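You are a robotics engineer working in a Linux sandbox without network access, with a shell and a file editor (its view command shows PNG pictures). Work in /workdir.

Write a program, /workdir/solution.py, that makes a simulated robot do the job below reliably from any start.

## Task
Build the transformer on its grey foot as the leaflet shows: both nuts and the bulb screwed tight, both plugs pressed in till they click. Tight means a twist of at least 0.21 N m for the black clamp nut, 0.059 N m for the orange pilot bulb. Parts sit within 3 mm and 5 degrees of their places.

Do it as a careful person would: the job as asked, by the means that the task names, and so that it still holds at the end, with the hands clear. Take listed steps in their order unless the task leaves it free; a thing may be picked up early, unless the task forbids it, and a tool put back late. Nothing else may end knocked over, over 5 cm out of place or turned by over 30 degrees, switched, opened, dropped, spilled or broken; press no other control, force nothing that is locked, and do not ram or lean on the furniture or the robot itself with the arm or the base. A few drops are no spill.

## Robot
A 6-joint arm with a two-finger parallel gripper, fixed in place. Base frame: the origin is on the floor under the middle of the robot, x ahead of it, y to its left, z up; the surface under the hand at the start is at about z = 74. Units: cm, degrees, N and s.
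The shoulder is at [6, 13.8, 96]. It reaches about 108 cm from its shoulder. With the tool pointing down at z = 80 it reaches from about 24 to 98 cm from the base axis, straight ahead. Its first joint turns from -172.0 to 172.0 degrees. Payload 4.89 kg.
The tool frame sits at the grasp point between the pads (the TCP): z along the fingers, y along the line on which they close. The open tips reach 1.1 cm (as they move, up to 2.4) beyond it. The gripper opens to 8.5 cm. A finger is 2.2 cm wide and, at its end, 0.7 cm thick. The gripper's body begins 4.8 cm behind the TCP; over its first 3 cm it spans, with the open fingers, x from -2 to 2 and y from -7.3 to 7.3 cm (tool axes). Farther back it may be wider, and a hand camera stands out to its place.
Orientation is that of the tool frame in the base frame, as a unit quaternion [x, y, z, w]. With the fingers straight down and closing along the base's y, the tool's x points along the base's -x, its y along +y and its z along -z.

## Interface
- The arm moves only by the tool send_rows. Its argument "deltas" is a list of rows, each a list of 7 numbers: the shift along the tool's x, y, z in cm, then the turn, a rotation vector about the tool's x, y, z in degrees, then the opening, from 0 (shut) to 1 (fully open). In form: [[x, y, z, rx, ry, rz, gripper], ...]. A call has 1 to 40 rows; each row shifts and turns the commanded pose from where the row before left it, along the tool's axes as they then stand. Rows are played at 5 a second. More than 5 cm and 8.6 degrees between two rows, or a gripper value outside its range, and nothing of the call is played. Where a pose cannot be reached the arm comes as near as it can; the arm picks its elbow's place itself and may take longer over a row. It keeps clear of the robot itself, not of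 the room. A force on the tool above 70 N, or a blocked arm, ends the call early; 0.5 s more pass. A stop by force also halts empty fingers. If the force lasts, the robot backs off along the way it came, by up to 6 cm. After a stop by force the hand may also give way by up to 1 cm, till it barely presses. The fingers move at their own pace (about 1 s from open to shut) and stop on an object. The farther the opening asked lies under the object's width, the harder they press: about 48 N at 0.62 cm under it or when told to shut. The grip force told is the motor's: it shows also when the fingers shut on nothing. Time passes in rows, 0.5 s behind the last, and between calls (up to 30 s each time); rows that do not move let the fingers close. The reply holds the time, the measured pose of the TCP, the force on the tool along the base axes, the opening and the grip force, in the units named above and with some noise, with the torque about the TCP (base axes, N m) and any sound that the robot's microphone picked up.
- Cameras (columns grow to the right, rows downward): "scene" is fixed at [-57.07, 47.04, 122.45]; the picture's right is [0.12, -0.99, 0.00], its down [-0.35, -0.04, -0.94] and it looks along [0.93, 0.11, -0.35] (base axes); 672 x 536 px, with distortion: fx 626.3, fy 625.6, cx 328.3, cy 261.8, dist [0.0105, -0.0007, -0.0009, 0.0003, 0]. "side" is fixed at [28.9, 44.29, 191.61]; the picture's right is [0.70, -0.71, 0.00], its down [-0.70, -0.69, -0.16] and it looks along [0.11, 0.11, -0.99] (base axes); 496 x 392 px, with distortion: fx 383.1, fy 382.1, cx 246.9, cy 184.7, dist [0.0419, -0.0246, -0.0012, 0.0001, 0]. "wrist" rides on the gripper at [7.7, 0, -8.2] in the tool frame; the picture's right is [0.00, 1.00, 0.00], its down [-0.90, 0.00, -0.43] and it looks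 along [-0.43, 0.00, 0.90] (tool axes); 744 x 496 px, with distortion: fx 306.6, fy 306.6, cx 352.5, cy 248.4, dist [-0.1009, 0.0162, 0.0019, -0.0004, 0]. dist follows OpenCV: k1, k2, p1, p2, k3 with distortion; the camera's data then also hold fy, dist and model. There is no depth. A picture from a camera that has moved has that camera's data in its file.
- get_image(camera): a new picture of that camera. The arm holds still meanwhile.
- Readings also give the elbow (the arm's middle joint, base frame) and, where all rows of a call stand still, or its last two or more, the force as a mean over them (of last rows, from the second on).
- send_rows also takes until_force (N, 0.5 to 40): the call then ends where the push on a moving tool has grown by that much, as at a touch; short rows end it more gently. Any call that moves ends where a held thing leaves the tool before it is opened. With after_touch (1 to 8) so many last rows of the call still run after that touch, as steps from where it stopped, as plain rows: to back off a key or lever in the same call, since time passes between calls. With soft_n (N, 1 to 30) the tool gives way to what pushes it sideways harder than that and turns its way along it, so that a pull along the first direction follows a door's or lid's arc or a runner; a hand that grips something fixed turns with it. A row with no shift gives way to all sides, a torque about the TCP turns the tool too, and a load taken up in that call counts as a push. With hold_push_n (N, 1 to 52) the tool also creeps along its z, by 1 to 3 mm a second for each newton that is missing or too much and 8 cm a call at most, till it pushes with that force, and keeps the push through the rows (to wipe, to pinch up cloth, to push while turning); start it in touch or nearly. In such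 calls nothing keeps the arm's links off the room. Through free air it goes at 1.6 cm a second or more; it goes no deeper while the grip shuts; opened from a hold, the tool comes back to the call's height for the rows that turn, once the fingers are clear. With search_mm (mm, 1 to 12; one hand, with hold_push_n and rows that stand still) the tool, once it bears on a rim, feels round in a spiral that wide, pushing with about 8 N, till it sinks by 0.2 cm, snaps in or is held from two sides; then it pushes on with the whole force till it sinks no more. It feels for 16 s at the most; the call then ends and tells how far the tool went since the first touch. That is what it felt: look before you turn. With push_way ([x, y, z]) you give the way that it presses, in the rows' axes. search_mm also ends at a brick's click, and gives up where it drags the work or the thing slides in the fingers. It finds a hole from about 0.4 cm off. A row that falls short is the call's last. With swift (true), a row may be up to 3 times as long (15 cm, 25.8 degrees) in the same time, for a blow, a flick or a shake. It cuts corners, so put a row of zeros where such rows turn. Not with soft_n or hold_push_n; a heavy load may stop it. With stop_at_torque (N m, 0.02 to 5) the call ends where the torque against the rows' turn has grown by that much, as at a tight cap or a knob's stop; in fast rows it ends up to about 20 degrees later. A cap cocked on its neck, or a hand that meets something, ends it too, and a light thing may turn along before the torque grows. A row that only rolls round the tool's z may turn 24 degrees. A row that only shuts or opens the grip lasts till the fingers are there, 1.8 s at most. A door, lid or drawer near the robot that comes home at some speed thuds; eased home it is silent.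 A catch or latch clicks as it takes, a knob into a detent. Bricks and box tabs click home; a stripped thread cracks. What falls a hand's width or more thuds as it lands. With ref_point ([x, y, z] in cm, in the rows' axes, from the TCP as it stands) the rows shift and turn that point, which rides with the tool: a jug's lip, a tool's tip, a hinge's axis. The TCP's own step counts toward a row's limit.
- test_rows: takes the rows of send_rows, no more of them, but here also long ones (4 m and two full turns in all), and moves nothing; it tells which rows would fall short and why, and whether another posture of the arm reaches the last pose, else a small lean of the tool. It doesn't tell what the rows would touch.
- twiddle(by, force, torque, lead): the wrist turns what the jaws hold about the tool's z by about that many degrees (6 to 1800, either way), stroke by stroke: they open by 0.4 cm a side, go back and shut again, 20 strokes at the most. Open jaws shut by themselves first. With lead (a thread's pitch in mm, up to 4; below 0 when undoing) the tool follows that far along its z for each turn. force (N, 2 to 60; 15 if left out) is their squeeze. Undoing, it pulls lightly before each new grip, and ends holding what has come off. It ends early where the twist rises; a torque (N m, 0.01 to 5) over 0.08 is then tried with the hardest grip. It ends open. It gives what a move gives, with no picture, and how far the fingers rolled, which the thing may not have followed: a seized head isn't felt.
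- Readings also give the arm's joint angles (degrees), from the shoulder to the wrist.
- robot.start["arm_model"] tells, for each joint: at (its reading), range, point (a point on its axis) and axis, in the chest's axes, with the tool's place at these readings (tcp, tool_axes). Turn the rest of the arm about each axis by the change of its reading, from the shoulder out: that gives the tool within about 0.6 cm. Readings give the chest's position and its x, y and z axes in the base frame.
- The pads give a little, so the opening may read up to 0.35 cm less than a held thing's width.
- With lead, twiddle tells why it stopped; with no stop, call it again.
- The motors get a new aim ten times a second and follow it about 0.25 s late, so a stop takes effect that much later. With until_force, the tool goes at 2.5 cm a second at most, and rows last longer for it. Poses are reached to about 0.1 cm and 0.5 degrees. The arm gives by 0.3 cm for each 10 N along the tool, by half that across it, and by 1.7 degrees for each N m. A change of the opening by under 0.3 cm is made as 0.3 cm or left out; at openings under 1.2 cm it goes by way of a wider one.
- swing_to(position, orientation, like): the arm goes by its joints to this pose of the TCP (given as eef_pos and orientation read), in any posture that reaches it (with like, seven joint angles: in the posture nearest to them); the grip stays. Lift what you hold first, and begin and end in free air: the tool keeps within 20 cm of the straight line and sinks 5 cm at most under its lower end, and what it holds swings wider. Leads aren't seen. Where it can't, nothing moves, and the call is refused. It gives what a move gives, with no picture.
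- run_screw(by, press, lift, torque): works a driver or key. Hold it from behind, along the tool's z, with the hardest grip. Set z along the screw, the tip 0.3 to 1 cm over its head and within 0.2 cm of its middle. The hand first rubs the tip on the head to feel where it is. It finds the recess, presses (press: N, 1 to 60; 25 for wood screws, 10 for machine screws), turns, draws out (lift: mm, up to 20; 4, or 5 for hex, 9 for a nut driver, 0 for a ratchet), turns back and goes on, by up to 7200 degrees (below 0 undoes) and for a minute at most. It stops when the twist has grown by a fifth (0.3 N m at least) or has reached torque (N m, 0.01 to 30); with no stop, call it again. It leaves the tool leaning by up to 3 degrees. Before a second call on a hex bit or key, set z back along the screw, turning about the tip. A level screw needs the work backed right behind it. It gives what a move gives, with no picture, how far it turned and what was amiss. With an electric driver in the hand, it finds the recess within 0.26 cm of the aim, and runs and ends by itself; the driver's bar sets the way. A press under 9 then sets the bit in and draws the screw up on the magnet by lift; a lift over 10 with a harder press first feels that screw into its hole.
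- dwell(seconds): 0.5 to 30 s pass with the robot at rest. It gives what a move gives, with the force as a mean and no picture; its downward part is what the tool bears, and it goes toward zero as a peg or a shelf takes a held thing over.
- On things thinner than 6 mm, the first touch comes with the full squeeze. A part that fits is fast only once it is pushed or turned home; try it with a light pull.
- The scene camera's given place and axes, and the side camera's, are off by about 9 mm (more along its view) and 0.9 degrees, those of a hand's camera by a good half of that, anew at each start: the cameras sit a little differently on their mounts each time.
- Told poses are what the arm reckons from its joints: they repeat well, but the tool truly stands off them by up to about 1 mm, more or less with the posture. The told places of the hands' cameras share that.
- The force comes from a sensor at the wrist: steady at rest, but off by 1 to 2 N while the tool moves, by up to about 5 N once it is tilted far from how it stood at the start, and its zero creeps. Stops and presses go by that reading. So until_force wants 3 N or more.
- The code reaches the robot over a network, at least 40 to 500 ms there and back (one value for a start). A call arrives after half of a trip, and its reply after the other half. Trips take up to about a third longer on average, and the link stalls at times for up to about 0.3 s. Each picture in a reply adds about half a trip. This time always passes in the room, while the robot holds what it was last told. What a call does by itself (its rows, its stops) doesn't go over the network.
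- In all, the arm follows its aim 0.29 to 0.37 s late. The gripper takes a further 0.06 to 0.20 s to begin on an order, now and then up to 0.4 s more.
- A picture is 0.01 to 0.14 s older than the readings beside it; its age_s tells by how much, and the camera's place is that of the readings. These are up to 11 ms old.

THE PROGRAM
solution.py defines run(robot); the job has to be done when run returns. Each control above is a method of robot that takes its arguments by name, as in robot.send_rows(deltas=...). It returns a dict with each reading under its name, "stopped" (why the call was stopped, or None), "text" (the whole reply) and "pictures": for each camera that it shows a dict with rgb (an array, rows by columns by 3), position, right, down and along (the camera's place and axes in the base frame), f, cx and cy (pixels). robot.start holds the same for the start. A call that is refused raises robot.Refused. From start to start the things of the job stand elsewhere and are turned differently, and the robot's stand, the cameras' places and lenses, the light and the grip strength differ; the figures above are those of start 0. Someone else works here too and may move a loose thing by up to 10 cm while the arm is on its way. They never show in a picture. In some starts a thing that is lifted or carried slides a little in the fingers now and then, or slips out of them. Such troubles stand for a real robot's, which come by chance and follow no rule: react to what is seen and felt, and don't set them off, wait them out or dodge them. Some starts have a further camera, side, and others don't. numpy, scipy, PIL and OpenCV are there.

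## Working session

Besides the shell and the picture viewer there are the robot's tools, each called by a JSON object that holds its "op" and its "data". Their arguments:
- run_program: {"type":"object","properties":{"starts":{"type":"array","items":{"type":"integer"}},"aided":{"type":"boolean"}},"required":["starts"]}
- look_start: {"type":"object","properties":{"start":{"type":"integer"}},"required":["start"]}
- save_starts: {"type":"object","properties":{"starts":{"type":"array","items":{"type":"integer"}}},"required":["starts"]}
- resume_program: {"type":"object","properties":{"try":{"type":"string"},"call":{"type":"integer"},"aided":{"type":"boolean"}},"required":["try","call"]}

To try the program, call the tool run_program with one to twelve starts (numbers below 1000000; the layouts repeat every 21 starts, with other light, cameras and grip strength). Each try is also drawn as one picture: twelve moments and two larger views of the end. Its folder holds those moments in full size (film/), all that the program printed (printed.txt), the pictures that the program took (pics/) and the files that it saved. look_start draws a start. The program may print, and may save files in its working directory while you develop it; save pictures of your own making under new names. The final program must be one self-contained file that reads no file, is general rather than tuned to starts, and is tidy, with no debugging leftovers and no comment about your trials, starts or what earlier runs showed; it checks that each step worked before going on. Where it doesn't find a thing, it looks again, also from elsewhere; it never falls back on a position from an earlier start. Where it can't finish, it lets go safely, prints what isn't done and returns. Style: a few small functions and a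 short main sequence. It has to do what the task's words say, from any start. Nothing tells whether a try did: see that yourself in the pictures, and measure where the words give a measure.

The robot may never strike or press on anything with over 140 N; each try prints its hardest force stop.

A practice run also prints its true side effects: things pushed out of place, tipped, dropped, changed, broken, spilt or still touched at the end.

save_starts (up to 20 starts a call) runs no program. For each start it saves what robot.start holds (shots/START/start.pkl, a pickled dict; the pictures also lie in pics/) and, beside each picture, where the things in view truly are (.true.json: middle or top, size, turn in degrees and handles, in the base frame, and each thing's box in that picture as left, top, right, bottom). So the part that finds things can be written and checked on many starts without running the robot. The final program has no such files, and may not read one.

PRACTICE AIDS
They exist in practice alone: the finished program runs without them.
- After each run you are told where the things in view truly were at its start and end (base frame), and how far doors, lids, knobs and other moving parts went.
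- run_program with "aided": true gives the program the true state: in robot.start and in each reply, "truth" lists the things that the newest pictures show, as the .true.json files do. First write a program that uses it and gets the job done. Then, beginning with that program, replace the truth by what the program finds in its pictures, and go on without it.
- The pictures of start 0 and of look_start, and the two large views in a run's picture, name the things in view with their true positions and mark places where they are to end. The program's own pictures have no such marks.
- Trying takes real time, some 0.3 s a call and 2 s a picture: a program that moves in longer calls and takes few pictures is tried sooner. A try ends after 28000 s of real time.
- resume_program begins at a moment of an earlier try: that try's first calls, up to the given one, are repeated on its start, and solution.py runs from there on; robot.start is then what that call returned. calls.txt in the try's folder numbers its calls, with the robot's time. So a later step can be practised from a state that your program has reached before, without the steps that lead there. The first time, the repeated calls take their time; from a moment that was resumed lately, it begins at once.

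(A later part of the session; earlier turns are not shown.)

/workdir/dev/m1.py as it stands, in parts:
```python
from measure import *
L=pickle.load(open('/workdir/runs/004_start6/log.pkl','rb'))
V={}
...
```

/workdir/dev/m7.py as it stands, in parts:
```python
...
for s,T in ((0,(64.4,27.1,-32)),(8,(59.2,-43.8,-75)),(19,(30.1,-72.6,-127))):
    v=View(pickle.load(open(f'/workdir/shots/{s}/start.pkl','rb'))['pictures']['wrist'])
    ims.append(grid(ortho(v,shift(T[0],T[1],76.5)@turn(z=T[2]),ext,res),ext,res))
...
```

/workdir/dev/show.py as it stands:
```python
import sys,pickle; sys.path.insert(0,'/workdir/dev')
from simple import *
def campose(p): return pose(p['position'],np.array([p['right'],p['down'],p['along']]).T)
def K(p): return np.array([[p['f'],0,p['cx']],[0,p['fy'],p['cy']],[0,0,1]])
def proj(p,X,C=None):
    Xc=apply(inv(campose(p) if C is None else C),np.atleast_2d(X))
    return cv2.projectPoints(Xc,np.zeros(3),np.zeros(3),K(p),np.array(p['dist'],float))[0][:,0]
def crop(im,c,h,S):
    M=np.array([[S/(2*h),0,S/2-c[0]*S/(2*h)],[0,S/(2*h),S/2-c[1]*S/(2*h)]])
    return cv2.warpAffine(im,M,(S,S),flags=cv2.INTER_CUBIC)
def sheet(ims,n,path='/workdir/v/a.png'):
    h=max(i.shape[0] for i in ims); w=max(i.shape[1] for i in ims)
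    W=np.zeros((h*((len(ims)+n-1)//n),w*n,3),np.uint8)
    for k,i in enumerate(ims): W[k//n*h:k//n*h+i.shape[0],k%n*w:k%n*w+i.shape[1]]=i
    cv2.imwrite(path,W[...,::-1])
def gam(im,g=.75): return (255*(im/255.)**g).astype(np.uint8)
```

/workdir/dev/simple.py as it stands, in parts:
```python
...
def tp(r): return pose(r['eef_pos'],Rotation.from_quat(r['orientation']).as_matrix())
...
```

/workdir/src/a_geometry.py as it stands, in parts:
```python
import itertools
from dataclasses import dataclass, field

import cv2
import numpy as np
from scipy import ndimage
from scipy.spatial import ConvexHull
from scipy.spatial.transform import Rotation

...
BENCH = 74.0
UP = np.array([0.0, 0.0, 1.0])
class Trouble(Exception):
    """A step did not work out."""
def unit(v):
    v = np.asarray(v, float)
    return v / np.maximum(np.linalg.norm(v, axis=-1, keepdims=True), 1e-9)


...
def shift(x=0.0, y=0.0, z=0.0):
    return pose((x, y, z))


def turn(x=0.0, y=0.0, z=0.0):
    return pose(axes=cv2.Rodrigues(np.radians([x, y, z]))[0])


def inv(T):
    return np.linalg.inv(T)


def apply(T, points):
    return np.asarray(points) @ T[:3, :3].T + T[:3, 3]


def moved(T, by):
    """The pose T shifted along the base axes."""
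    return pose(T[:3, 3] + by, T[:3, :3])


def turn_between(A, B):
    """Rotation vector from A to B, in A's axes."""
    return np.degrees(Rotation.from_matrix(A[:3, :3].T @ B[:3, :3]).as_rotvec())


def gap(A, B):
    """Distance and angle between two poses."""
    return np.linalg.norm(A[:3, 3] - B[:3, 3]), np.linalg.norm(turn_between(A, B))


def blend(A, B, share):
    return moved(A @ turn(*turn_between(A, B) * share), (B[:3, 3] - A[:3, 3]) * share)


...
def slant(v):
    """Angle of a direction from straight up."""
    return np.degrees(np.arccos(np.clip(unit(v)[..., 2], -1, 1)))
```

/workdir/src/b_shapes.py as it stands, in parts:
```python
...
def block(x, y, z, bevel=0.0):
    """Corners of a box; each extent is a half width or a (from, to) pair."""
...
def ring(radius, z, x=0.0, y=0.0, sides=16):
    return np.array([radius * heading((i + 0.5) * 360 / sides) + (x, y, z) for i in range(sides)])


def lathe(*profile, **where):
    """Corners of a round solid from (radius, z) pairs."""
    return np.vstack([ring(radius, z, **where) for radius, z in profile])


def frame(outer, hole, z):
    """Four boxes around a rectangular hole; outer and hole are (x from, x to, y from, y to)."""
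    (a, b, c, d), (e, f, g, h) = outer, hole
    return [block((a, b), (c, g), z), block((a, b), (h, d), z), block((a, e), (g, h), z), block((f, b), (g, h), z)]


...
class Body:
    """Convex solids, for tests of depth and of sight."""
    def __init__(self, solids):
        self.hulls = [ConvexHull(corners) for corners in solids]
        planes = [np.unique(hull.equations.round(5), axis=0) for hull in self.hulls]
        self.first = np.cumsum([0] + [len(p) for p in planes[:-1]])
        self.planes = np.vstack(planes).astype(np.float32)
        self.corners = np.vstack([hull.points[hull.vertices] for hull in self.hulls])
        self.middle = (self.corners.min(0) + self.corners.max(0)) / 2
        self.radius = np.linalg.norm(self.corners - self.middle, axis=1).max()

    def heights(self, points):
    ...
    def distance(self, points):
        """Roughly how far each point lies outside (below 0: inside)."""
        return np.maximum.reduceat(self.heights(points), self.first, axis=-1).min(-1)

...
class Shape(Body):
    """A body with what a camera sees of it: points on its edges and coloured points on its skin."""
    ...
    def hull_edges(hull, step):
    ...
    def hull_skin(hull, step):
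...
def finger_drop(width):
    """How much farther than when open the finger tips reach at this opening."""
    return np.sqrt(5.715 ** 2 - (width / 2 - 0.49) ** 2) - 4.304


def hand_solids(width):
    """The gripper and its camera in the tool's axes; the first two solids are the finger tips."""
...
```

```bash
cd /workdir; export OMP_NUM_THREADS=1; python - <<'E'
import sys; sys.path.insert(0,'dev')
from show import *
ims=[]
for s in range(21):
    r=pickle.load(open(f'shots/{s}/start.pkl','rb'))
    p=r['pictures']['scene']; im=cv2.resize(p['rgb'],(400,300),interpolation=cv2.INTER_AREA).copy()
    cv2.putText(im,str(s),(5,20),0,.7,(255,255,0),2)
    ims.append(gam(im))
    print(s,p['rgb'].shape,np.round(p['position']),round(p['f']),list(r['pictures']),r['eef_pos'])
sheet(ims,5)
E
```

```text
0 (536, 672, 3) [-57.  47. 122.] 626 ['scene', 'wrist', 'side'] [54.34, 13.51, 100.64]
1 (536, 672, 3) [ -8.  60. 120.] 573 ['scene', 'wrist', 'side'] [60.61, 16.0, 107.48]
2 (536, 672, 3) [-31.  40. 126.] 601 ['scene', 'wrist', 'side'] [34.85, 25.53, 107.39]
3 (536, 672, 3) [-77.  13. 142.] 733 ['scene', 'wrist', 'side'] [-0.44, 56.27, 106.18]
4 (536, 672, 3) [-76.  15. 126.] 733 ['scene', 'wrist', 'side'] [48.91, 27.83, 108.56]
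5 (536, 672, 3) [  6.  93. 109.] 651 ['scene', 'wrist', 'side'] [47.19, -3.69, 100.6]
6 (536, 672, 3) [-50.   1. 121.] 720 ['scene', 'wrist', 'side'] [3.0, 61.87, 103.85]
7 (536, 672, 3) [-54.  21. 114.] 642 ['scene', 'wrist', 'side'] [3.47, 53.8, 99.92]
8 (536, 672, 3) [  3.  73. 114.] 530 ['scene', 'wrist', 'side'] [39.21, -37.73, 109.75]
9 (536, 672, 3) [ -0.  92. 144.] 733 ['scene', 'wrist', 'side'] [46.19, -21.63, 109.78]
10 (536, 672, 3) [  8.  83. 116.] 685 ['scene', 'wrist', 'side'] [38.36, -19.73, 109.2]
11 (536, 672, 3) [-87.   8. 123.] 733 ['scene', 'wrist', 'side'] [-5.33, 51.9, 108.54]
12 (536, 672, 3) [-75.  30. 144.] 733 ['scene', 'wrist', 'side'] [53.1, 17.88, 103.5]
13 (536, 672, 3) [-29.  79. 125.] 553 ['scene', 'wrist', 'side'] [38.87, 51.56, 108.25]
14 (536, 672, 3) [ 14.  88. 109.] 614 ['scene', 'wrist', 'side'] [45.61, -20.16, 104.05]
15 (536, 672, 3) [  9. 130. 115.] 733 ['scene', 'wrist', 'side'] [47.71, -32.7, 109.15]
16 (536, 672, 3) [-42.  10. 128.] 733 ['scene', 'wrist', 'side'] [40.24, 17.11, 103.69]
17 (536, 672, 3) [-60.  16. 120.] 602 ['scene', 'wrist', 'side'] [25.44, 49.05, 101.73]
18 (536, 672, 3) [-18. 108. 136.] 733 ['scene', 'wrist', 'side'] [59.15, 13.93, 100.7]
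19 (536, 672, 3) [ 62.  98. 125.] 733 ['scene', 'wrist', 'side'] [30.5, -53.07, 101.61]
20 (536, 672, 3) [ 98.  49. 120.] 636 ['scene', 'wrist', 'side'] [43.02, -37.82, 105.96]
```

View /workdir/v/a.png

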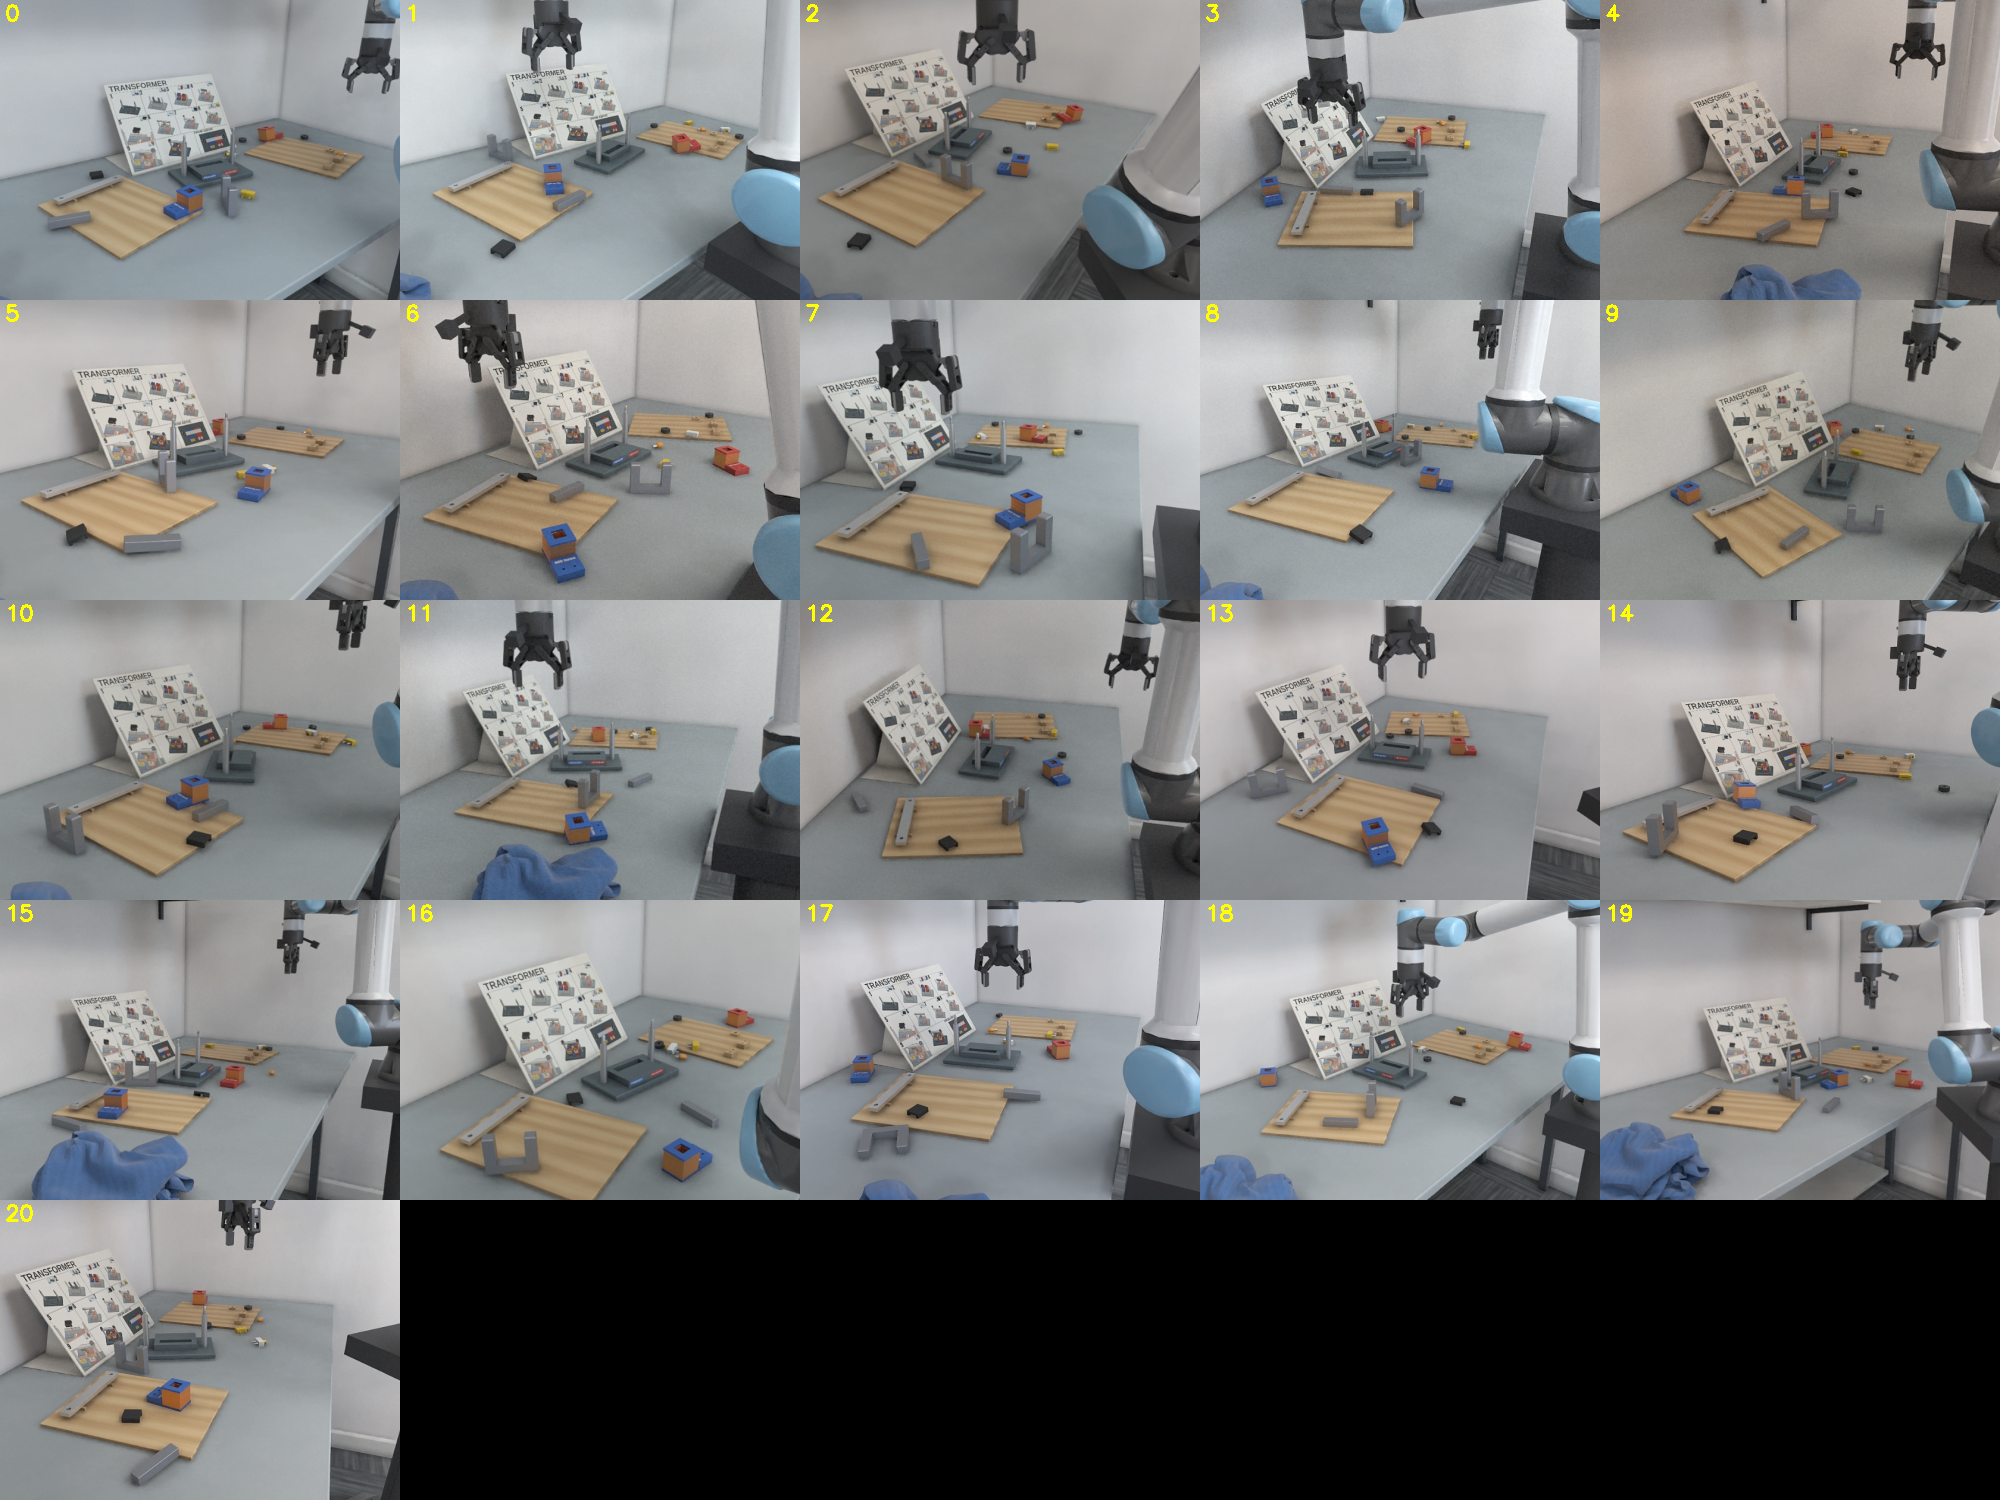

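```bash
cd /workdir; export OMP_NUM_THREADS=1; python - <<'E'
import sys; sys.path.insert(0,'dev')
from show import *
L=pickle.load(open('runs/004_start6/log.pkl','rb'))
print([(i,l['tag']) for i,l in enumerate(L)])
seen={}; ims=[]
for i,l in enumerate(L):
    t=str(l['tag']); 
    if t in seen or l['cam']!='wrist': continue
    seen[t]=1
    im=gam(l['pic']['rgb']).copy(); cv2.putText(im,f'{i} {t}',(5,20),0,.7,(255,255,0),2); ims.append(cv2.resize(im,(496,330),interpolation=cv2.INTER_AREA))
sheet(ims[:16],4)
E
```

```text
[(0, 'bar'), (1, 'bar'), (2, 'bar'), (3, 'yoke'), (4, 'yoke'), (5, 'saddle'), (6, 'saddle'), (7, 'saddle'), (8, 'core'), (9, 'core'), (10, 'core'), (11, 'foot'), (12, 'foot'), (13, 'foot'), (14, 'foot'), (15, 'foot'), (16, 'foot'), (17, 'foot'), (18, 'foot'), (19, 'foot'), (20, 'foot'), (21, 'yellow'), (22, 'yellow'), (23, 'yellow'), (24, 'red'), (25, 'red'), (26, 'red'), (27, 'red'), (28, 'red'), (29, 'red'), (30, 'red'), (31, 'red'), (32, 'bulb'), (33, 'bulb'), (34, 'white'), (35, 'white'), (36, 'white'), (37, 'white'), (38, 'white'), (39, 'white'), (40, 'white'), (41, 'white'), (42, 'nut'), (43, 'nut'), (44, 'nut'), (45, 'nut'), (46, 'blocks'), (47, 'blocks'), (48, 'grip'), (49, 'grip'), (50, 'grip'), (51, 'grip'), (52, 'grip'), (53, 'grip'), (54, 'hand'), (55, 'hand'), (56, 'hand'), (57, 'hand')]
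```

View /workdir/v/a.png

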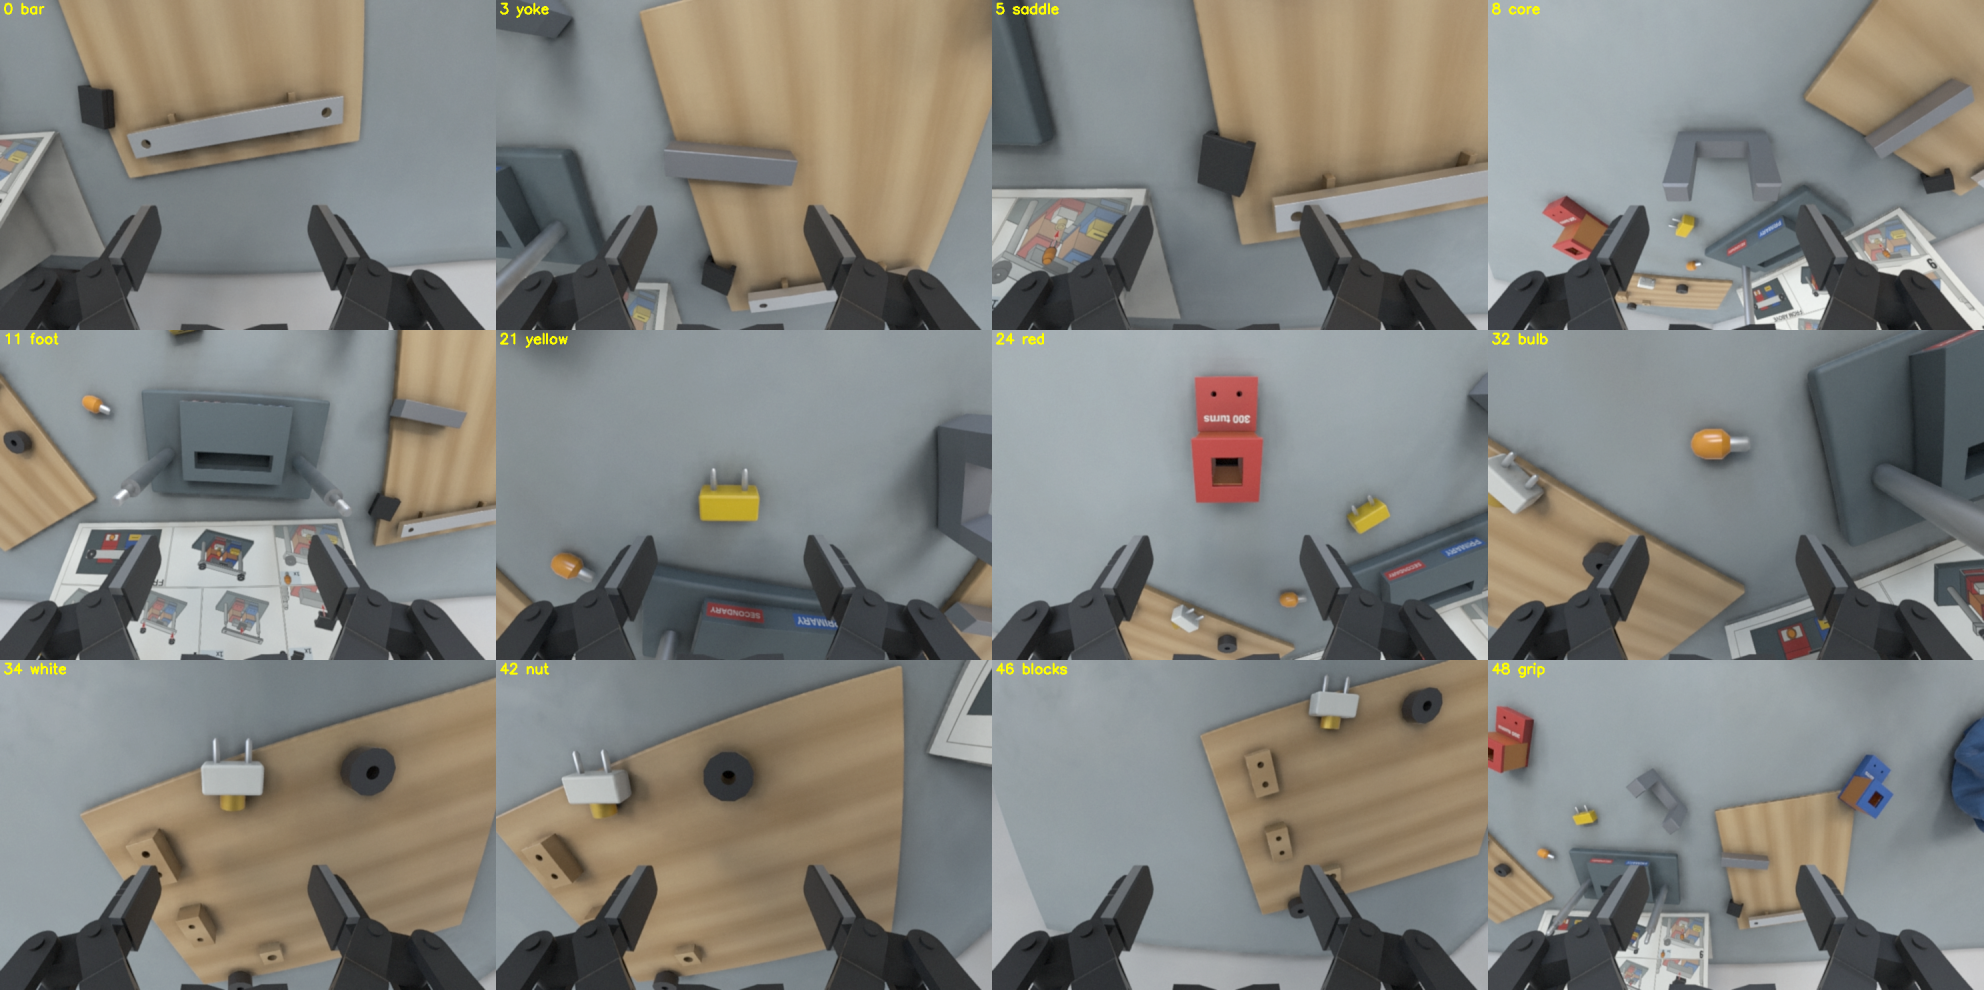

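```bash
cd /workdir; export OMP_NUM_THREADS=1; python - <<'E'
import sys; sys.path.insert(0,'dev')
from show import *
L=pickle.load(open('runs/004_start6/log.pkl','rb'))
for l in L[46:58]: print(l['tag'],l['r']['gripper_width'],l['r']['clock'])
print(L[50]['r']['text'])
import json
for s in (0,6,17):
  for c in ('scene','side','wrist'):
    for t in json.load(open(f'shots/{s}/pics/000_{c}.true.json'))['things']:
        if 'shirt' in t['name'].lower() or 'leaflet' in t['name']: print(s,t)
E
grep -n "grip" runs/004_start6/*.py | head; ls runs/004_start6; cat runs/004_start6/calls.txt | tail -25
```

```text
blocks 8.52 230.1
blocks 8.52 234.7
grip 8.52 242.4
grip 6.84 245.6
grip 5.12 248.7
grip 3.44 251.9
grip 1.72 255.1
grip 0.0 258.2
hand 8.52 263.6
hand 8.52 269.9
hand 2.16 275.4
hand 2.16 281.8
clock: 248.7
eef_pos: [20.1, 39.85, 100.0]
orientation: [0.708, -0.706, -0.002, -0.001]
ft_force: [0.5, -0.6, -0.2]
mean force: [0.41, -0.42, -0.02]
torque: [0.12, 0.08, 0.02]
gripper_width: 5.12
grip_force: 0.1
joint angles: [51.9, -9.0, 0.0, 119.6, 110.7, 89.8, -38.2]
elbow: [1.3, -4.79, 138.0]
joints allow a turn about the tool's z of: [210.0, -130.0]
chest position: [0.01, -0.01, 96.0]
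chest axes: [[1.0, 0.0, 0.0], [0.0, 1.0, 0.0], [0.0, 0.0, 1.0]]
17 {'name': 'transformer leaflet', 'centre': [38.0, 83.1, 87.3], 'size': [42.0, 19.3, 26.5], 'yaw': 0.0, 'tilt': 0, 'foot_top_z': [74.0, 100.5], 'box': [100, 114, 296, 307]}
17 {'name': 'transformer leaflet', 'centre': [38.0, 83.1, 87.3], 'size': [42.0, 19.3, 26.5], 'yaw': 0.0, 'tilt': 0, 'foot_top_z': [74.0, 100.5], 'box': [192, 37, 352, 114]}
17 {'name': 'transformer leaflet', 'centre': [38.0, 83.1, 87.3], 'size': [42.0, 19.3, 26.5], 'yaw': 0.0, 'tilt': 0, 'foot_top_z': [74.0, 100.5], 'box': [502, 101, 749, 532]}
26:        s.g=g; s.go(s.cmd,rest=8); s.show('grip'); s.pic('grip')
calls.txt
film
film.png
log.pkl
pics
printed.txt
solution.py
101 239.8 s send_rows
102 242.4 s send_rows
103 242.5 s get_image
104 245.6 s send_rows
105 245.7 s get_image
106 248.7 s send_rows
107 248.9 s get_image
108 251.9 s send_rows
109 252.0 s get_image
110 255.1 s send_rows
111 255.2 s get_image
112 258.2 s send_rows
113 258.3 s get_image
114 261.4 s send_rows
115 263.6 s send_rows
116 263.7 s get_image
117 267.7 s send_rows
118 269.9 s send_rows
119 270.0 s get_image
120 273.3 s send_rows
121 275.4 s send_rows
122 275.6 s get_image
123 279.6 s send_rows
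124 281.8 s send_rows
125 281.9 s get_image
```

```bash
cd /workdir; cat > src/c_parts.py <<'E'
from b_shapes import *

# ---------------------------------------------------------------- the kit

X, Y = np.eye(3)[:2]
SIDES = (UP, -UP, X, -X, Y, -Y)
POST, SLOT = 8.22, 1.0


@dataclass(eq=False)
class Thing:
    name: str
    shape: Shape
    twins: tuple = (np.eye(4),)     # turns that leave it looking the same
    rests: tuple = (UP,)            # its directions that may point up when it lies loose, the usual one first
    grips: tuple = ()               # (point, closing direction, width)
    base: "Thing" = None            # what it is built onto
    seat: np.ndarray = None         # its pose on the base
    entry: float = 0.0              # how far it slides down into the seat
    lean: float = 25.0              # how far the hand may lean at the seat
    pose: np.ndarray = None
    built: bool = False


def spins(count, flip=False):
    return tuple(turn(z=i * 360 / count) @ turn(x=x) for x in (0, 180)[:1 + flip] for i in range(count))


def foot_shape():
    walls = frame((-6, 6, -5.45, 3.6), (-4.55, 4.55, SLOT - 1.05, SLOT + 1.05), (1.6, 3.7))
    posts = [lathe(*profile, x=x, y=SLOT) for x in (-POST, POST)
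             for profile in (((0.8, 1.6), (0.8, 12.0)), ((0.4, 12.0), (0.4, 14.45), (0.28, 14.6)))]
    return Shape([("grey", s) for s in (block(11, 6.5, (0, 1.6), 0.15), *walls)] + [("iron", s) for s in posts], step=0.4)


def core_shape():
    leg = np.vstack([block((2.5, 4.5), 1, (2, 7.6)), block((2.7, 4.3), 0.8, (2, 7.8))])
    return Shape([("iron", s) for s in (block(4.5, 1, (0, 2)), leg, leg * (-1, 1, 1))])


def coil_shape(colour):
    layers = (colour, 2.3, (0, 0.44)), ("copper", 2.19, (0.44, 4.76)), (colour, 2.3, (4.76, 5.2))
    solids = [(c, s) for c, half, z in layers for s in frame((-half, half) * 2, (-1.08, 1.08) * 2, z)]
    return Shape(solids + [(colour, block(2.3, (-6.1, -2.3), (0, 1.8)))],
                 rims=[(ring(0.21, 1.8, x, -5, sides=10), UP) for x in (-0.95, 0.95)])


def plug_shape(colour, *more, rims=()):
    pins = [("steel", lathe((0.19, 0), (0.19, -1.1), (0.09, -1.4), x=x, sides=12)) for x in (-0.95, 0.95)]
    return Shape([(colour, block(1.8, 0.9, (0, 1.8), 0.15)), *pins, *more], rims, step=0.15)


def make_kit():
    """The foot and its parts in the order of the leaflet."""
    foot = Thing("foot", foot_shape(), built=True)
    core = Thing("core", core_shape(), spins(2), (UP, Y, X), [((3.5, 0, 6.6), Y, 2), ((0, 0, 1), Y, 2)],
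                 foot, shift(0, SLOT, 1.6), 2.1)
    blue, red = (Thing(colour + " coil", coil_shape(colour), rests=SIDES[:5], base=core, seat=shift(x, 0, 2.1), entry=5.7,
                       grips=[((0, 0, 3.8), X, 4.6), ((0, 0, 3.8), Y, 4.6), ((0, 0, 1.4), X, 4.6)])
                 for colour, x in (("blue", -3.5), ("red", 3.5)))
    yoke = Thing("yoke", Shape([("iron", block(4.5, 1, 1))]), [t @ turn(x=x) for t in spins(2, True) for x in (0, 90)],
                 (UP, X), [((0, 0, 0), Y, 2)], core, shift(z=8.8))
    lips = [block(1.8, (1.09, 1.6), (0, 0.8)) * (1, side, 1) for side in (-1, 1)]
    saddle = Thing("saddle", Shape([("black", s) for s in (block(1.8, 1.6, (0.8, 1.4)), *lips)], step=0.2), spins(2),
                   (UP, -UP, X, Y), [((0, 0, 0.7), Y, 3.2), ((0, 0, 0.7), X, 3.6)], yoke, shift(z=0.2), 0.8)
    holes = [(ring(0.45, 0.5 * side, x), side * UP) for x in (-POST, POST) for side in (-1, 1)]
    bar = Thing("bar", Shape([("iron", block(9.7, 1.2, 0.5))], holes, step=0.3), spins(2, True), (UP, Y),
                [((0, 0, 0), Y, 2.4)], foot, shift(0, SLOT, 12.5), 2.6)
    knob = Shape([("black", lathe((1.5, -0.8), (1.5, 0.8), sides=12))],
                 [(ring(0.41, 0.8 * side), side * UP) for side in (-1, 1)], step=0.2)
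    nuts = [Thing("nut", knob, spins(12, True), (UP, X), [((0, 0, 0), Y, 2.9)], foot, shift(x, SLOT, 13.8), 1.6, lean=1)
            for x in (-POST, POST)]
    socket = plug_shape("white", ("brass", lathe((0.81, 1.8), (0.81, 2.8))), rims=[(ring(0.5, 2.8), UP)])
    plug, holder = (Thing(name, shape, spins(2), (Y, X, -UP), [((0, 0, 0.9), X, 3.6), ((0, 0, 0.9), Y, 1.8)],
                          coil, shift(0, -5, 1.8), 1.4, lean=62)
                    for name, shape, coil in (("plug", plug_shape("yellow"), blue), ("holder", socket, red)))
    glass = lathe((0.5, 1.2), (0.92, 1.7), (0.92, 2.7), (0.67, 3.3), (0.27, 3.55))
    bulb = Thing("bulb", Shape([("steel", lathe((0.34, 0), (0.42, 0.12), (0.42, 1.2))), ("orange", glass)], step=0.15),
                 spins(24), (X,), [((0, 0, 2.2), Y, 1.84)], holder, shift(z=1.8), 1.0, lean=62)
    return foot, [core, blue, red, yoke, saddle, bar, *nuts, plug, holder, bulb]


def make_furniture():
    """The leaflet and the two boards with what is fixed on them."""
    sheet = np.array([(x, y, z) for x in (-21, 21) for y, z in ((-9.65, 0), (4.4, 26.5), (4.8, 26.2), (-9.2, 0))])
    plank = block(12.5, 16, (0, 0.9))
    rests = [block((x - 0.3, x + 0.3), (10, 14), (0.9, 1.7)) for x in (-5.4, 5.4)]
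    stands = [block((x - w, x + w), (y - 1.1, y + 1.1), (0.9, 2.5)) for x, y, w in ((-7.5, -11.5, 2), (0.5, -11.5, 2), (7.5, -6.3, 1.1))]
    return [Thing("leaflet", Shape([("paper", sheet)], step=1)),
            *(Thing("board", Shape([("wood", s) for s in (plank, *more)], step=0.6)) for more in (rests, stands))]
E
cat > src/e_arm.py <<'E'
from c_parts import *

# ---------------------------------------------------------------- the arm

SHOULDER = np.array([6.0, 0.0, 96.0])
UPPER_ARM, FOREARM, WRIST = 42.5, 39.2, (13.35, 10.0, 24.2)
LOWEST, HIGHEST = np.array([[-100, -90, 12, -60, 15, -168], [118, 105, 156, 265, 165, 168]])
OPEN = 8.52


def upright_plane(q1):
    """Directions along and across the plane in which the arm works."""
    c, s, o = np.cos(q1), np.sin(q1), np.zeros_like(q1)
    return np.concatenate([c, s, o], -1), np.concatenate([-s, c, o], -1)


def dot(a, b):
    return (a * b).sum(-1, keepdims=True)


def joints_for(tools):
    """Joint angles for tool poses; the elbow reads 0 where the arm is too short."""
    x, z, wrist = tools[..., :3, 0], tools[..., :3, 2], tools[..., :3, 3] - WRIST[2] * tools[..., :3, 2] - SHOULDER
    east, north = wrist[..., :1], wrist[..., 1:2]
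    q1 = np.arctan2(north, east) - np.arcsin(np.minimum(WRIST[0] / np.hypot(east, north), 1))
    ahead, across = upright_plane(q1)
    link = unit(np.cross(z, across))
    far, high = (dot(wrist - WRIST[1] * link, axis) for axis in (ahead, UP))
    q3 = np.arccos(np.clip((far ** 2 + high ** 2 - UPPER_ARM ** 2 - FOREARM ** 2) / (2 * UPPER_ARM * FOREARM), -1, 1))
    q2 = np.arctan2(far, high) - np.arctan2(FOREARM * np.sin(q3), UPPER_ARM + FOREARM * np.cos(q3))
    q4 = q2 + q3 + np.arctan2(dot(link, UP), dot(link, ahead))
    q6 = np.arctan2(dot(x, np.cross(link, z)), -dot(x, link))
    return np.degrees(np.concatenate([q1, q2, q3, q4, np.arccos(np.clip(dot(z, across), -1, 1)), q6], -1))


def posture(joints):
    """Tool poses for rows of joint angles, and the middles of balls that cover the arm."""
    q1, q2, q3, q4, q5, q6 = np.radians(joints).T[..., None]
    ahead, across = upright_plane(q1)
    elbow = SHOULDER + UPPER_ARM * (np.sin(q2) * ahead + np.cos(q2) * UP)
    end = elbow + FOREARM * (np.sin(q2 + q3) * ahead + np.cos(q2 + q3) * UP)
    link = np.cos(q4 - q2 - q3) * ahead + np.sin(q4 - q2 - q3) * UP
    wrist = end + WRIST[0] * across + WRIST[1] * link
    z = np.cos(q5) * across + np.sin(q5) * np.cross(across, link)
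    x = np.sin(q6) * np.cross(link, z) - np.cos(q6) * link
    tools = np.tile(np.eye(4), (len(x), 1, 1))
    tools[:, :3] = np.stack([x, np.cross(z, x), z, wrist + WRIST[2] * z], -1)
    balls = [elbow + 13 * across, *(elbow + (end - elbow) * share for share in np.linspace(0, 1, 7)),
             end + 7 * across, end + WRIST[0] * across, wrist, wrist - 3 * z]
    return tools, np.stack(balls, 1)


def allowed(joints):
    """Within the joints' ranges and clear of the robot's own mast."""
    return ((joints > LOWEST) & (joints < HIGHEST)).all(-1) & (joints[..., 1] > -5 - 0.27 * (102 - joints[..., 0]))


def sweep(a, b):
    """Joint angles in small steps from a to b."""
    return np.linspace(a, b, 2 + int(np.max(np.abs(b - a) / (2, 2, 3, 4, 4, 8))))


class Arm:
    def __init__(self, robot):
        self.robot, self.reading, self.opening = robot, robot.start, OPEN

    @property
    def pose(self):
        return pose(self.reading["eef_pos"], Rotation.from_quat(self.reading["orientation"]).as_matrix())

    @property
    def width(self):
        return self.reading["gripper_width"]

    def call(self, control, **arguments):
        self.reading = getattr(self.robot, control)(**arguments)
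        return self.reading

    def rows(self, start, poses, pace=1.0):
        """Rows through the poses; at pace 1 they are as long as the robot takes them."""
        poses = [start, *poses]
        lengths = [np.max(np.divide(gap(a, b), (4.6 * pace, 8 * pace))) + 1e-6 for a, b in zip(poses, poses[1:])]
        marks = np.cumsum([0, *lengths])
        places = np.interp(np.linspace(0, marks[-1], int(marks[-1]) + 2), marks, range(len(poses)))
        path = [blend(poses[int(p)], poses[min(int(p) + 1, len(poses) - 1)], p % 1) for p in places]
        return [[*(inv(a) @ b)[:3, 3], *turn_between(a, b)] for a, b in zip(path, path[1:])]

    def play(self, rows, **options):
        """Sends rows; tells whether all of them ran."""
        for i in range(0, len(rows), 40):
            deltas = [[*map(float, row), float(np.clip(self.opening / OPEN, 0, 1))] for row in rows[i:i + 40]]
            reading = self.call("send_rows", deltas=deltas, **options)
            if reading["stopped"] or any(key.startswith("out of reach") for key in reading):
                return False
        return True

    def move(self, *poses, pace=1.0, rest=1, **options):
        return self.play(self.rows(self.pose, poses, pace) + [[0] * 6] * rest, **options)

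    def go(self, *poses, **options):
        if not self.move(*poses, **options):
            raise Trouble(f"the arm stopped on its way: {self.reading['stopped'] or 'out of reach'}")

    def set_fingers(self, opening):
        self.opening = opening
        self.play([[0] * 6] * 2)
E
cat > src/f_world.py <<'E'
from e_arm import *

# ---------------------------------------------------------------- free space and plans

ROOM = Body([block((-150, 150), (13, 30), (0, 120)), block((66, 90), (-120, 30), (0, 120)),
             block((-150, 150), (-27, 30), (61, 120)), block((-150, 150), (9, 30), (50, 120)),
             np.array([(x, y, z) for x in (-21, 21) for y, z in ((-9.65, 0), (4.4, 26.5), (9.7, 0))])])
STAND = Body([block((-25, 20), 16, (0, 125))])


@lru_cache(None)
def hand_points(width):
    """Points on the hand at this opening, each with the room it needs."""
    points = []
    for i, corners in enumerate(hand_solids(width)):
        hull, (step, room) = ConvexHull(corners), ((0.8, 0.12), (1.3, 0.35), (1.9, 0.8))[(i > 1) + (i > 7)]
        points += [(*p, room) for p, _ in Shape.hull_skin(hull, step)] + [(*p, room) for p in corners[hull.vertices]]
        if i < 2:
            points += [(*e[0], room) for e in Shape.hull_edges(hull, 0.5)]
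    return np.array(points)


def load_points(thing, grasp):
    """Points on a held thing, in the tool's axes, each with the room it needs."""
    points = apply(inv(grasp), np.vstack([thing.shape.corners[::4], thing.shape.edge[::6]]))
    return np.c_[points, np.full(len(points), 0.2)]


def clearance(tools, points, obstacles):
    """The room to spare, up to 2 cm, for points that ride with each tool pose."""
    places = points[:, :3] @ tools[:, :3, :3].transpose(0, 2, 1) + tools[:, None, :3, 3]
    return room_at(places, points[:, 3], obstacles)


def room_at(places, needs, obstacles):
    spare = np.minimum(places[..., 2] - BENCH - needs, 2)
    needs = np.broadcast_to(needs, spare.shape)
    for body, T in obstacles:
        local = apply(inv(T), places)
        near = (np.abs(local - body.middle) < body.half + 2 + needs[..., None]).all(-1)
        if near.any():
            spare[near] = np.minimum(spare[near], body.distance(local[near]) - needs[near])
    return spare.min(-1)


def room_for(tools, points, obstacles):
    """Like clearance, but for the whole arm; below 0 where a pose is out of reach."""
    joints = joints_for(tools)
    spare = np.full(len(tools), -1.0)
    able = allowed(joints)
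    if able.any():
        spare[able] = np.minimum(clearance(tools[able], points, obstacles), room_at(posture(joints[able])[1], 7.5, obstacles[1:]))
    return spare


def route(start, goal, points, obstacles):
    """Poses of a short free way, by way of poses above its ends or nearer to the robot."""
    ends = joints_for(np.array([start, goal]))
    stops = [*ends, *joints_for(np.array([moved(T, UP * rise) for T in (start, goal) for rise in (3, 6, 10, 15, 22)]))]
    stops += [(q1, q2, q3, q2 + q3, 90, q6) for q1, *_, q6 in ends for q2, q3 in ((-2, 108), (12, 88), (25, 78))]
    stops = np.array([q for i, q in enumerate(np.array(stops)) if i < 2 or allowed(q)])
    places = posture(stops)[0][:, :3, 3]
    costs = (np.abs(stops[:, None] - stops) / (4, 5, 8, 8, 8, 8)).max(-1) + np.linalg.norm(places[:, None] - places, axis=2) / 5 + 1

    @lru_cache(None)
    def leg(i, j):
        tools = posture(sweep(stops[i], stops[j]))[0]
        from_ends = np.linalg.norm(tools[:, None, :3, 3] - places[:2], axis=2)
        needed = np.minimum(1.5, (at_ends + 0.2 * from_ends).min(1) - 0.05)
        return tools[1:] if (room_for(tools[1:], points, obstacles) >= needed[1:]).all() else None

    at_ends = np.clip(room_for(np.array([start, goal]), points, obstacles), -0.9, 0.6)
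    while True:
        before, way = dijkstra(costs, indices=0, return_predecessors=True)[1], [1]
        if before[1] < 0:
            return None
        while way[0]:
            way.insert(0, before[way[0]])
        blocked = next((pair for pair in zip(way, way[1:]) if leg(*pair) is None), None)
        if blocked is None:
            return [T for pair in zip(way, way[1:]) for T in leg(*pair)]
        costs[blocked] = 0


@dataclass
class Grasp:
    pose: np.ndarray        # of the tool, in the thing's axes
    width: float
    opening: float
    cost: float


def grasps(thing):
    """All ways to hold a thing: from any side of a grip, deep or shallow, the fingers opened wide or barely."""
    for (point, closing, width), angle, side in itertools.product(thing.grips, range(0, 360, 15), (1, -1)):
        axes = np.c_[np.cross(side * closing, UP), side * closing, UP] @ turn(y=angle)[:3, :3]
        corner = 1.1 * min(abs(np.sin(np.radians(2 * angle))), 0.6)
        for (bite, cost), (spare, more) in itertools.product(((1.1, 0), (0.7, 0.1), (0.4, 0.4), (0.1, 1.2), (-0.15, 2.5)), ((1.6, 0), (0.7, 1))):
            back = 1.1 + 0.94 * finger_drop(width) - bite + 0.0 * corner
            yield Grasp(pose(point, axes) @ shift(z=-back), width, width + spare, cost + more)


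def best_hold(thing, grasp, places, obstacles, lean, rise):
    """The cheapest of the places at which the arm can hold the thing by this grasp: (cost, place)."""
    tools = places @ grasp.pose
    leans = slant(-tools[:, :3, 2])
    joints = joints_for(tools)
    costs = (leans / 45) ** 2 + (joints[:, 5] / 250) ** 2 + (slant(tools[:, :3, 1]) - 90) ** 2 / 400
    able = np.flatnonzero((leans <= lean) & allowed(joints))
    for i in able[np.argsort(costs[able])][:4]:
        stations = np.array([tools[i], tools[i] @ shift(z=-2), tools[i] @ shift(z=-APPROACH), moved(tools[i], UP * rise)])
        spare = room_for(stations[:3], hand_points(grasp.opening), obstacles + [(thing.shape, places[i])]).min()
        if spare >= 0 and room_for(stations[::3], hand_points(grasp.width), obstacles).min() >= 0:
            return costs[i], places[i]
    return np.inf, None


APPROACH = 5.0
E
python - <<'E'
import re
p='/workdir/src/a_geometry.py'; s=open(p).read()
s=s.replace("from dataclasses import dataclass, field\n","from dataclasses import dataclass\nfrom functools import lru_cache\n").replace("from scipy.spatial import ConvexHull\n","from scipy.sparse.csgraph import dijkstra\nfrom scipy.spatial import ConvexHull\n")
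open(p,'w').write(s)
p='/workdir/src/b_shapes.py'; s=open(p).read()
s=s.replace("        self.radius = np.linalg.norm(self.corners - self.middle, axis=1).max()\n","        self.half = np.ptp(self.corners, axis=0) / 2\n        self.radius = np.linalg.norm(self.corners - self.middle, axis=1).max()\n")
open(p,'w').write(s)
E
export OMP_NUM_THREADS=1; cd src; python - <<'E'
import time; t=time.time()
from f_world import *
foot,parts=make_kit(); F=make_furniture(); print(time.time()-t)
for p in [foot,*parts,*F]: print(p.name,len(p.shape.edge),len(p.shape.skin),len(p.shape.planes))
print(len(hand_points(3.0)))
q=np.array([[20,10,90,110,80,30.],[50,30,60,120,100,-130]]); T,b=posture(q); print(joints_for(T))
E
```

```text
0.6647801399230957
foot 2548 1457 206
core 472 687 26
blue coil 808 939 78
red coil 808 939 78
yoke 208 321 6
saddle 252 280 18
bar 368 380 6
nut 224 178 14
nut 224 178 14
plug 864 371 130
holder 1056 426 148
bulb 592 191 100
leaflet 292 644 6
board 460 1192 18
board 544 1224 24
825
[[  20.   10.   90.  110.   80.   30.]
 [  50.   30.   60.  120.  100. -130.]]
```

```bash
cd /workdir; export OMP_NUM_THREADS=1; python - <<'E'
import sys; sys.path.insert(0,'dev')
from show import *
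M=shift(7.7,0,-8.2)@turn(y=-25.5)@turn(z=90)
for s in [*range(0,24,2),38,42,59]:
    r=pickle.load(open(f'shots/{s}/start.pkl','rb')); p=r['pictures']['wrist']
    C=inv(tp(r))@campose(p); print(s,C[:3,3],turn_between(M,C),p['f'],p['cx'],p['cy'],p['rgb'].shape,np.round(p['dist'],3))
print({k:v for k,v in p.items() if k!='rgb'})
E
```

```text
0 [ 7.64 -0.05 -8.23] [0.07 0.01 0.08] 306.6 352.5 248.4 (496, 744, 3) [-0.1   0.02  0.   -0.    0.  ]
2 [ 7.75  0.01 -8.2 ] [ 0.09 -0.01  0.12] 306.6 352.5 248.4 (496, 744, 3) [-0.1   0.02  0.   -0.    0.  ]
4 [ 7.68  0.02 -8.1 ] [-0.03 -0.12 -0.04] 306.6 352.5 248.4 (496, 744, 3) [-0.1   0.02  0.   -0.    0.  ]
6 [ 7.65 -0.05 -8.21] [ 0.05 -0.01  0.05] 306.6 352.5 248.4 (496, 744, 3) [-0.1   0.02  0.   -0.    0.  ]
8 [ 7.73  0.04 -8.2 ] [-0.01 -0.03 -0.03] 306.6 352.5 248.4 (496, 744, 3) [-0.1   0.02  0.   -0.    0.  ]
10 [ 7.63  0.03 -8.21] [-0.1  -0.07 -0.07] 306.6 352.5 248.4 (496, 744, 3) [-0.1   0.02  0.   -0.    0.  ]
12 [ 7.69  0.04 -8.22] [ 0.06 -0.02 -0.1 ] 306.6 352.5 248.4 (496, 744, 3) [-0.1   0.02  0.   -0.    0.  ]
14 [ 7.74 -0.03 -8.21] [0.04 0.02 0.1 ] 306.6 352.5 248.4 (496, 744, 3) [-0.1   0.02  0.   -0.    0.  ]
16 [ 7.68  0.06 -8.21] [ 0.03 -0.01  0.09] 306.6 352.5 248.4 (496, 744, 3) [-0.1   0.02  0.   -0.    0.  ]
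18 [ 7.67 -0.04 -8.22] [-0.11 -0.07  0.05] 306.6 352.5 248.4 (496, 744, 3) [-0.1   0.02  0.   -0.    0.  ]
20 [ 7.69 -0.05 -8.21] [ 0.   -0.   -0.02] 306.6 352.5 248.4 (496, 744, 3) [-0.1   0.02  0.   -0.    0.  ]
22 [ 7.65  0.05 -8.23] [ 0.04 -0.08  0.11] 306.6 352.5 248.4 (496, 744, 3) [-0.1   0.02  0.   -0.    0.  ]
38 [ 7.64  0.04 -8.2 ] [ 0.02 -0.03  0.02] 306.6 352.5 248.4 (496, 744, 3) [-0.1   0.02  0.   -0.    0.  ]
42 [ 7.65  0.01 -8.18] [-0.05 -0.01 -0.01] 306.6 352.5 248.4 (496, 744, 3) [-0.1   0.02  0.   -0.    0.  ]
59 [ 7.72 -0.01 -8.2 ] [-0.02  0.   -0.08] 306.6 352.5 248.4 (496, 744, 3) [-0.1   0.02  0.   -0.    0.  ]
{'position': array([  9.39,  45.11, 111.31]), 'right': array([-0.,  1.,  0.]), 'down': array([0.9 , 0.  , 0.43]), 'along': array([ 0.43,  0.  , -0.9 ]), 'f': 306.6, 'cx': 352.5, 'cy': 248.4, 'fy': 306.6, 'dist': array([-0.1 ,  0.02,  0.  , -0.  ,  0.  ]), 'model': 'radial', 'age_s': 0.018}
```

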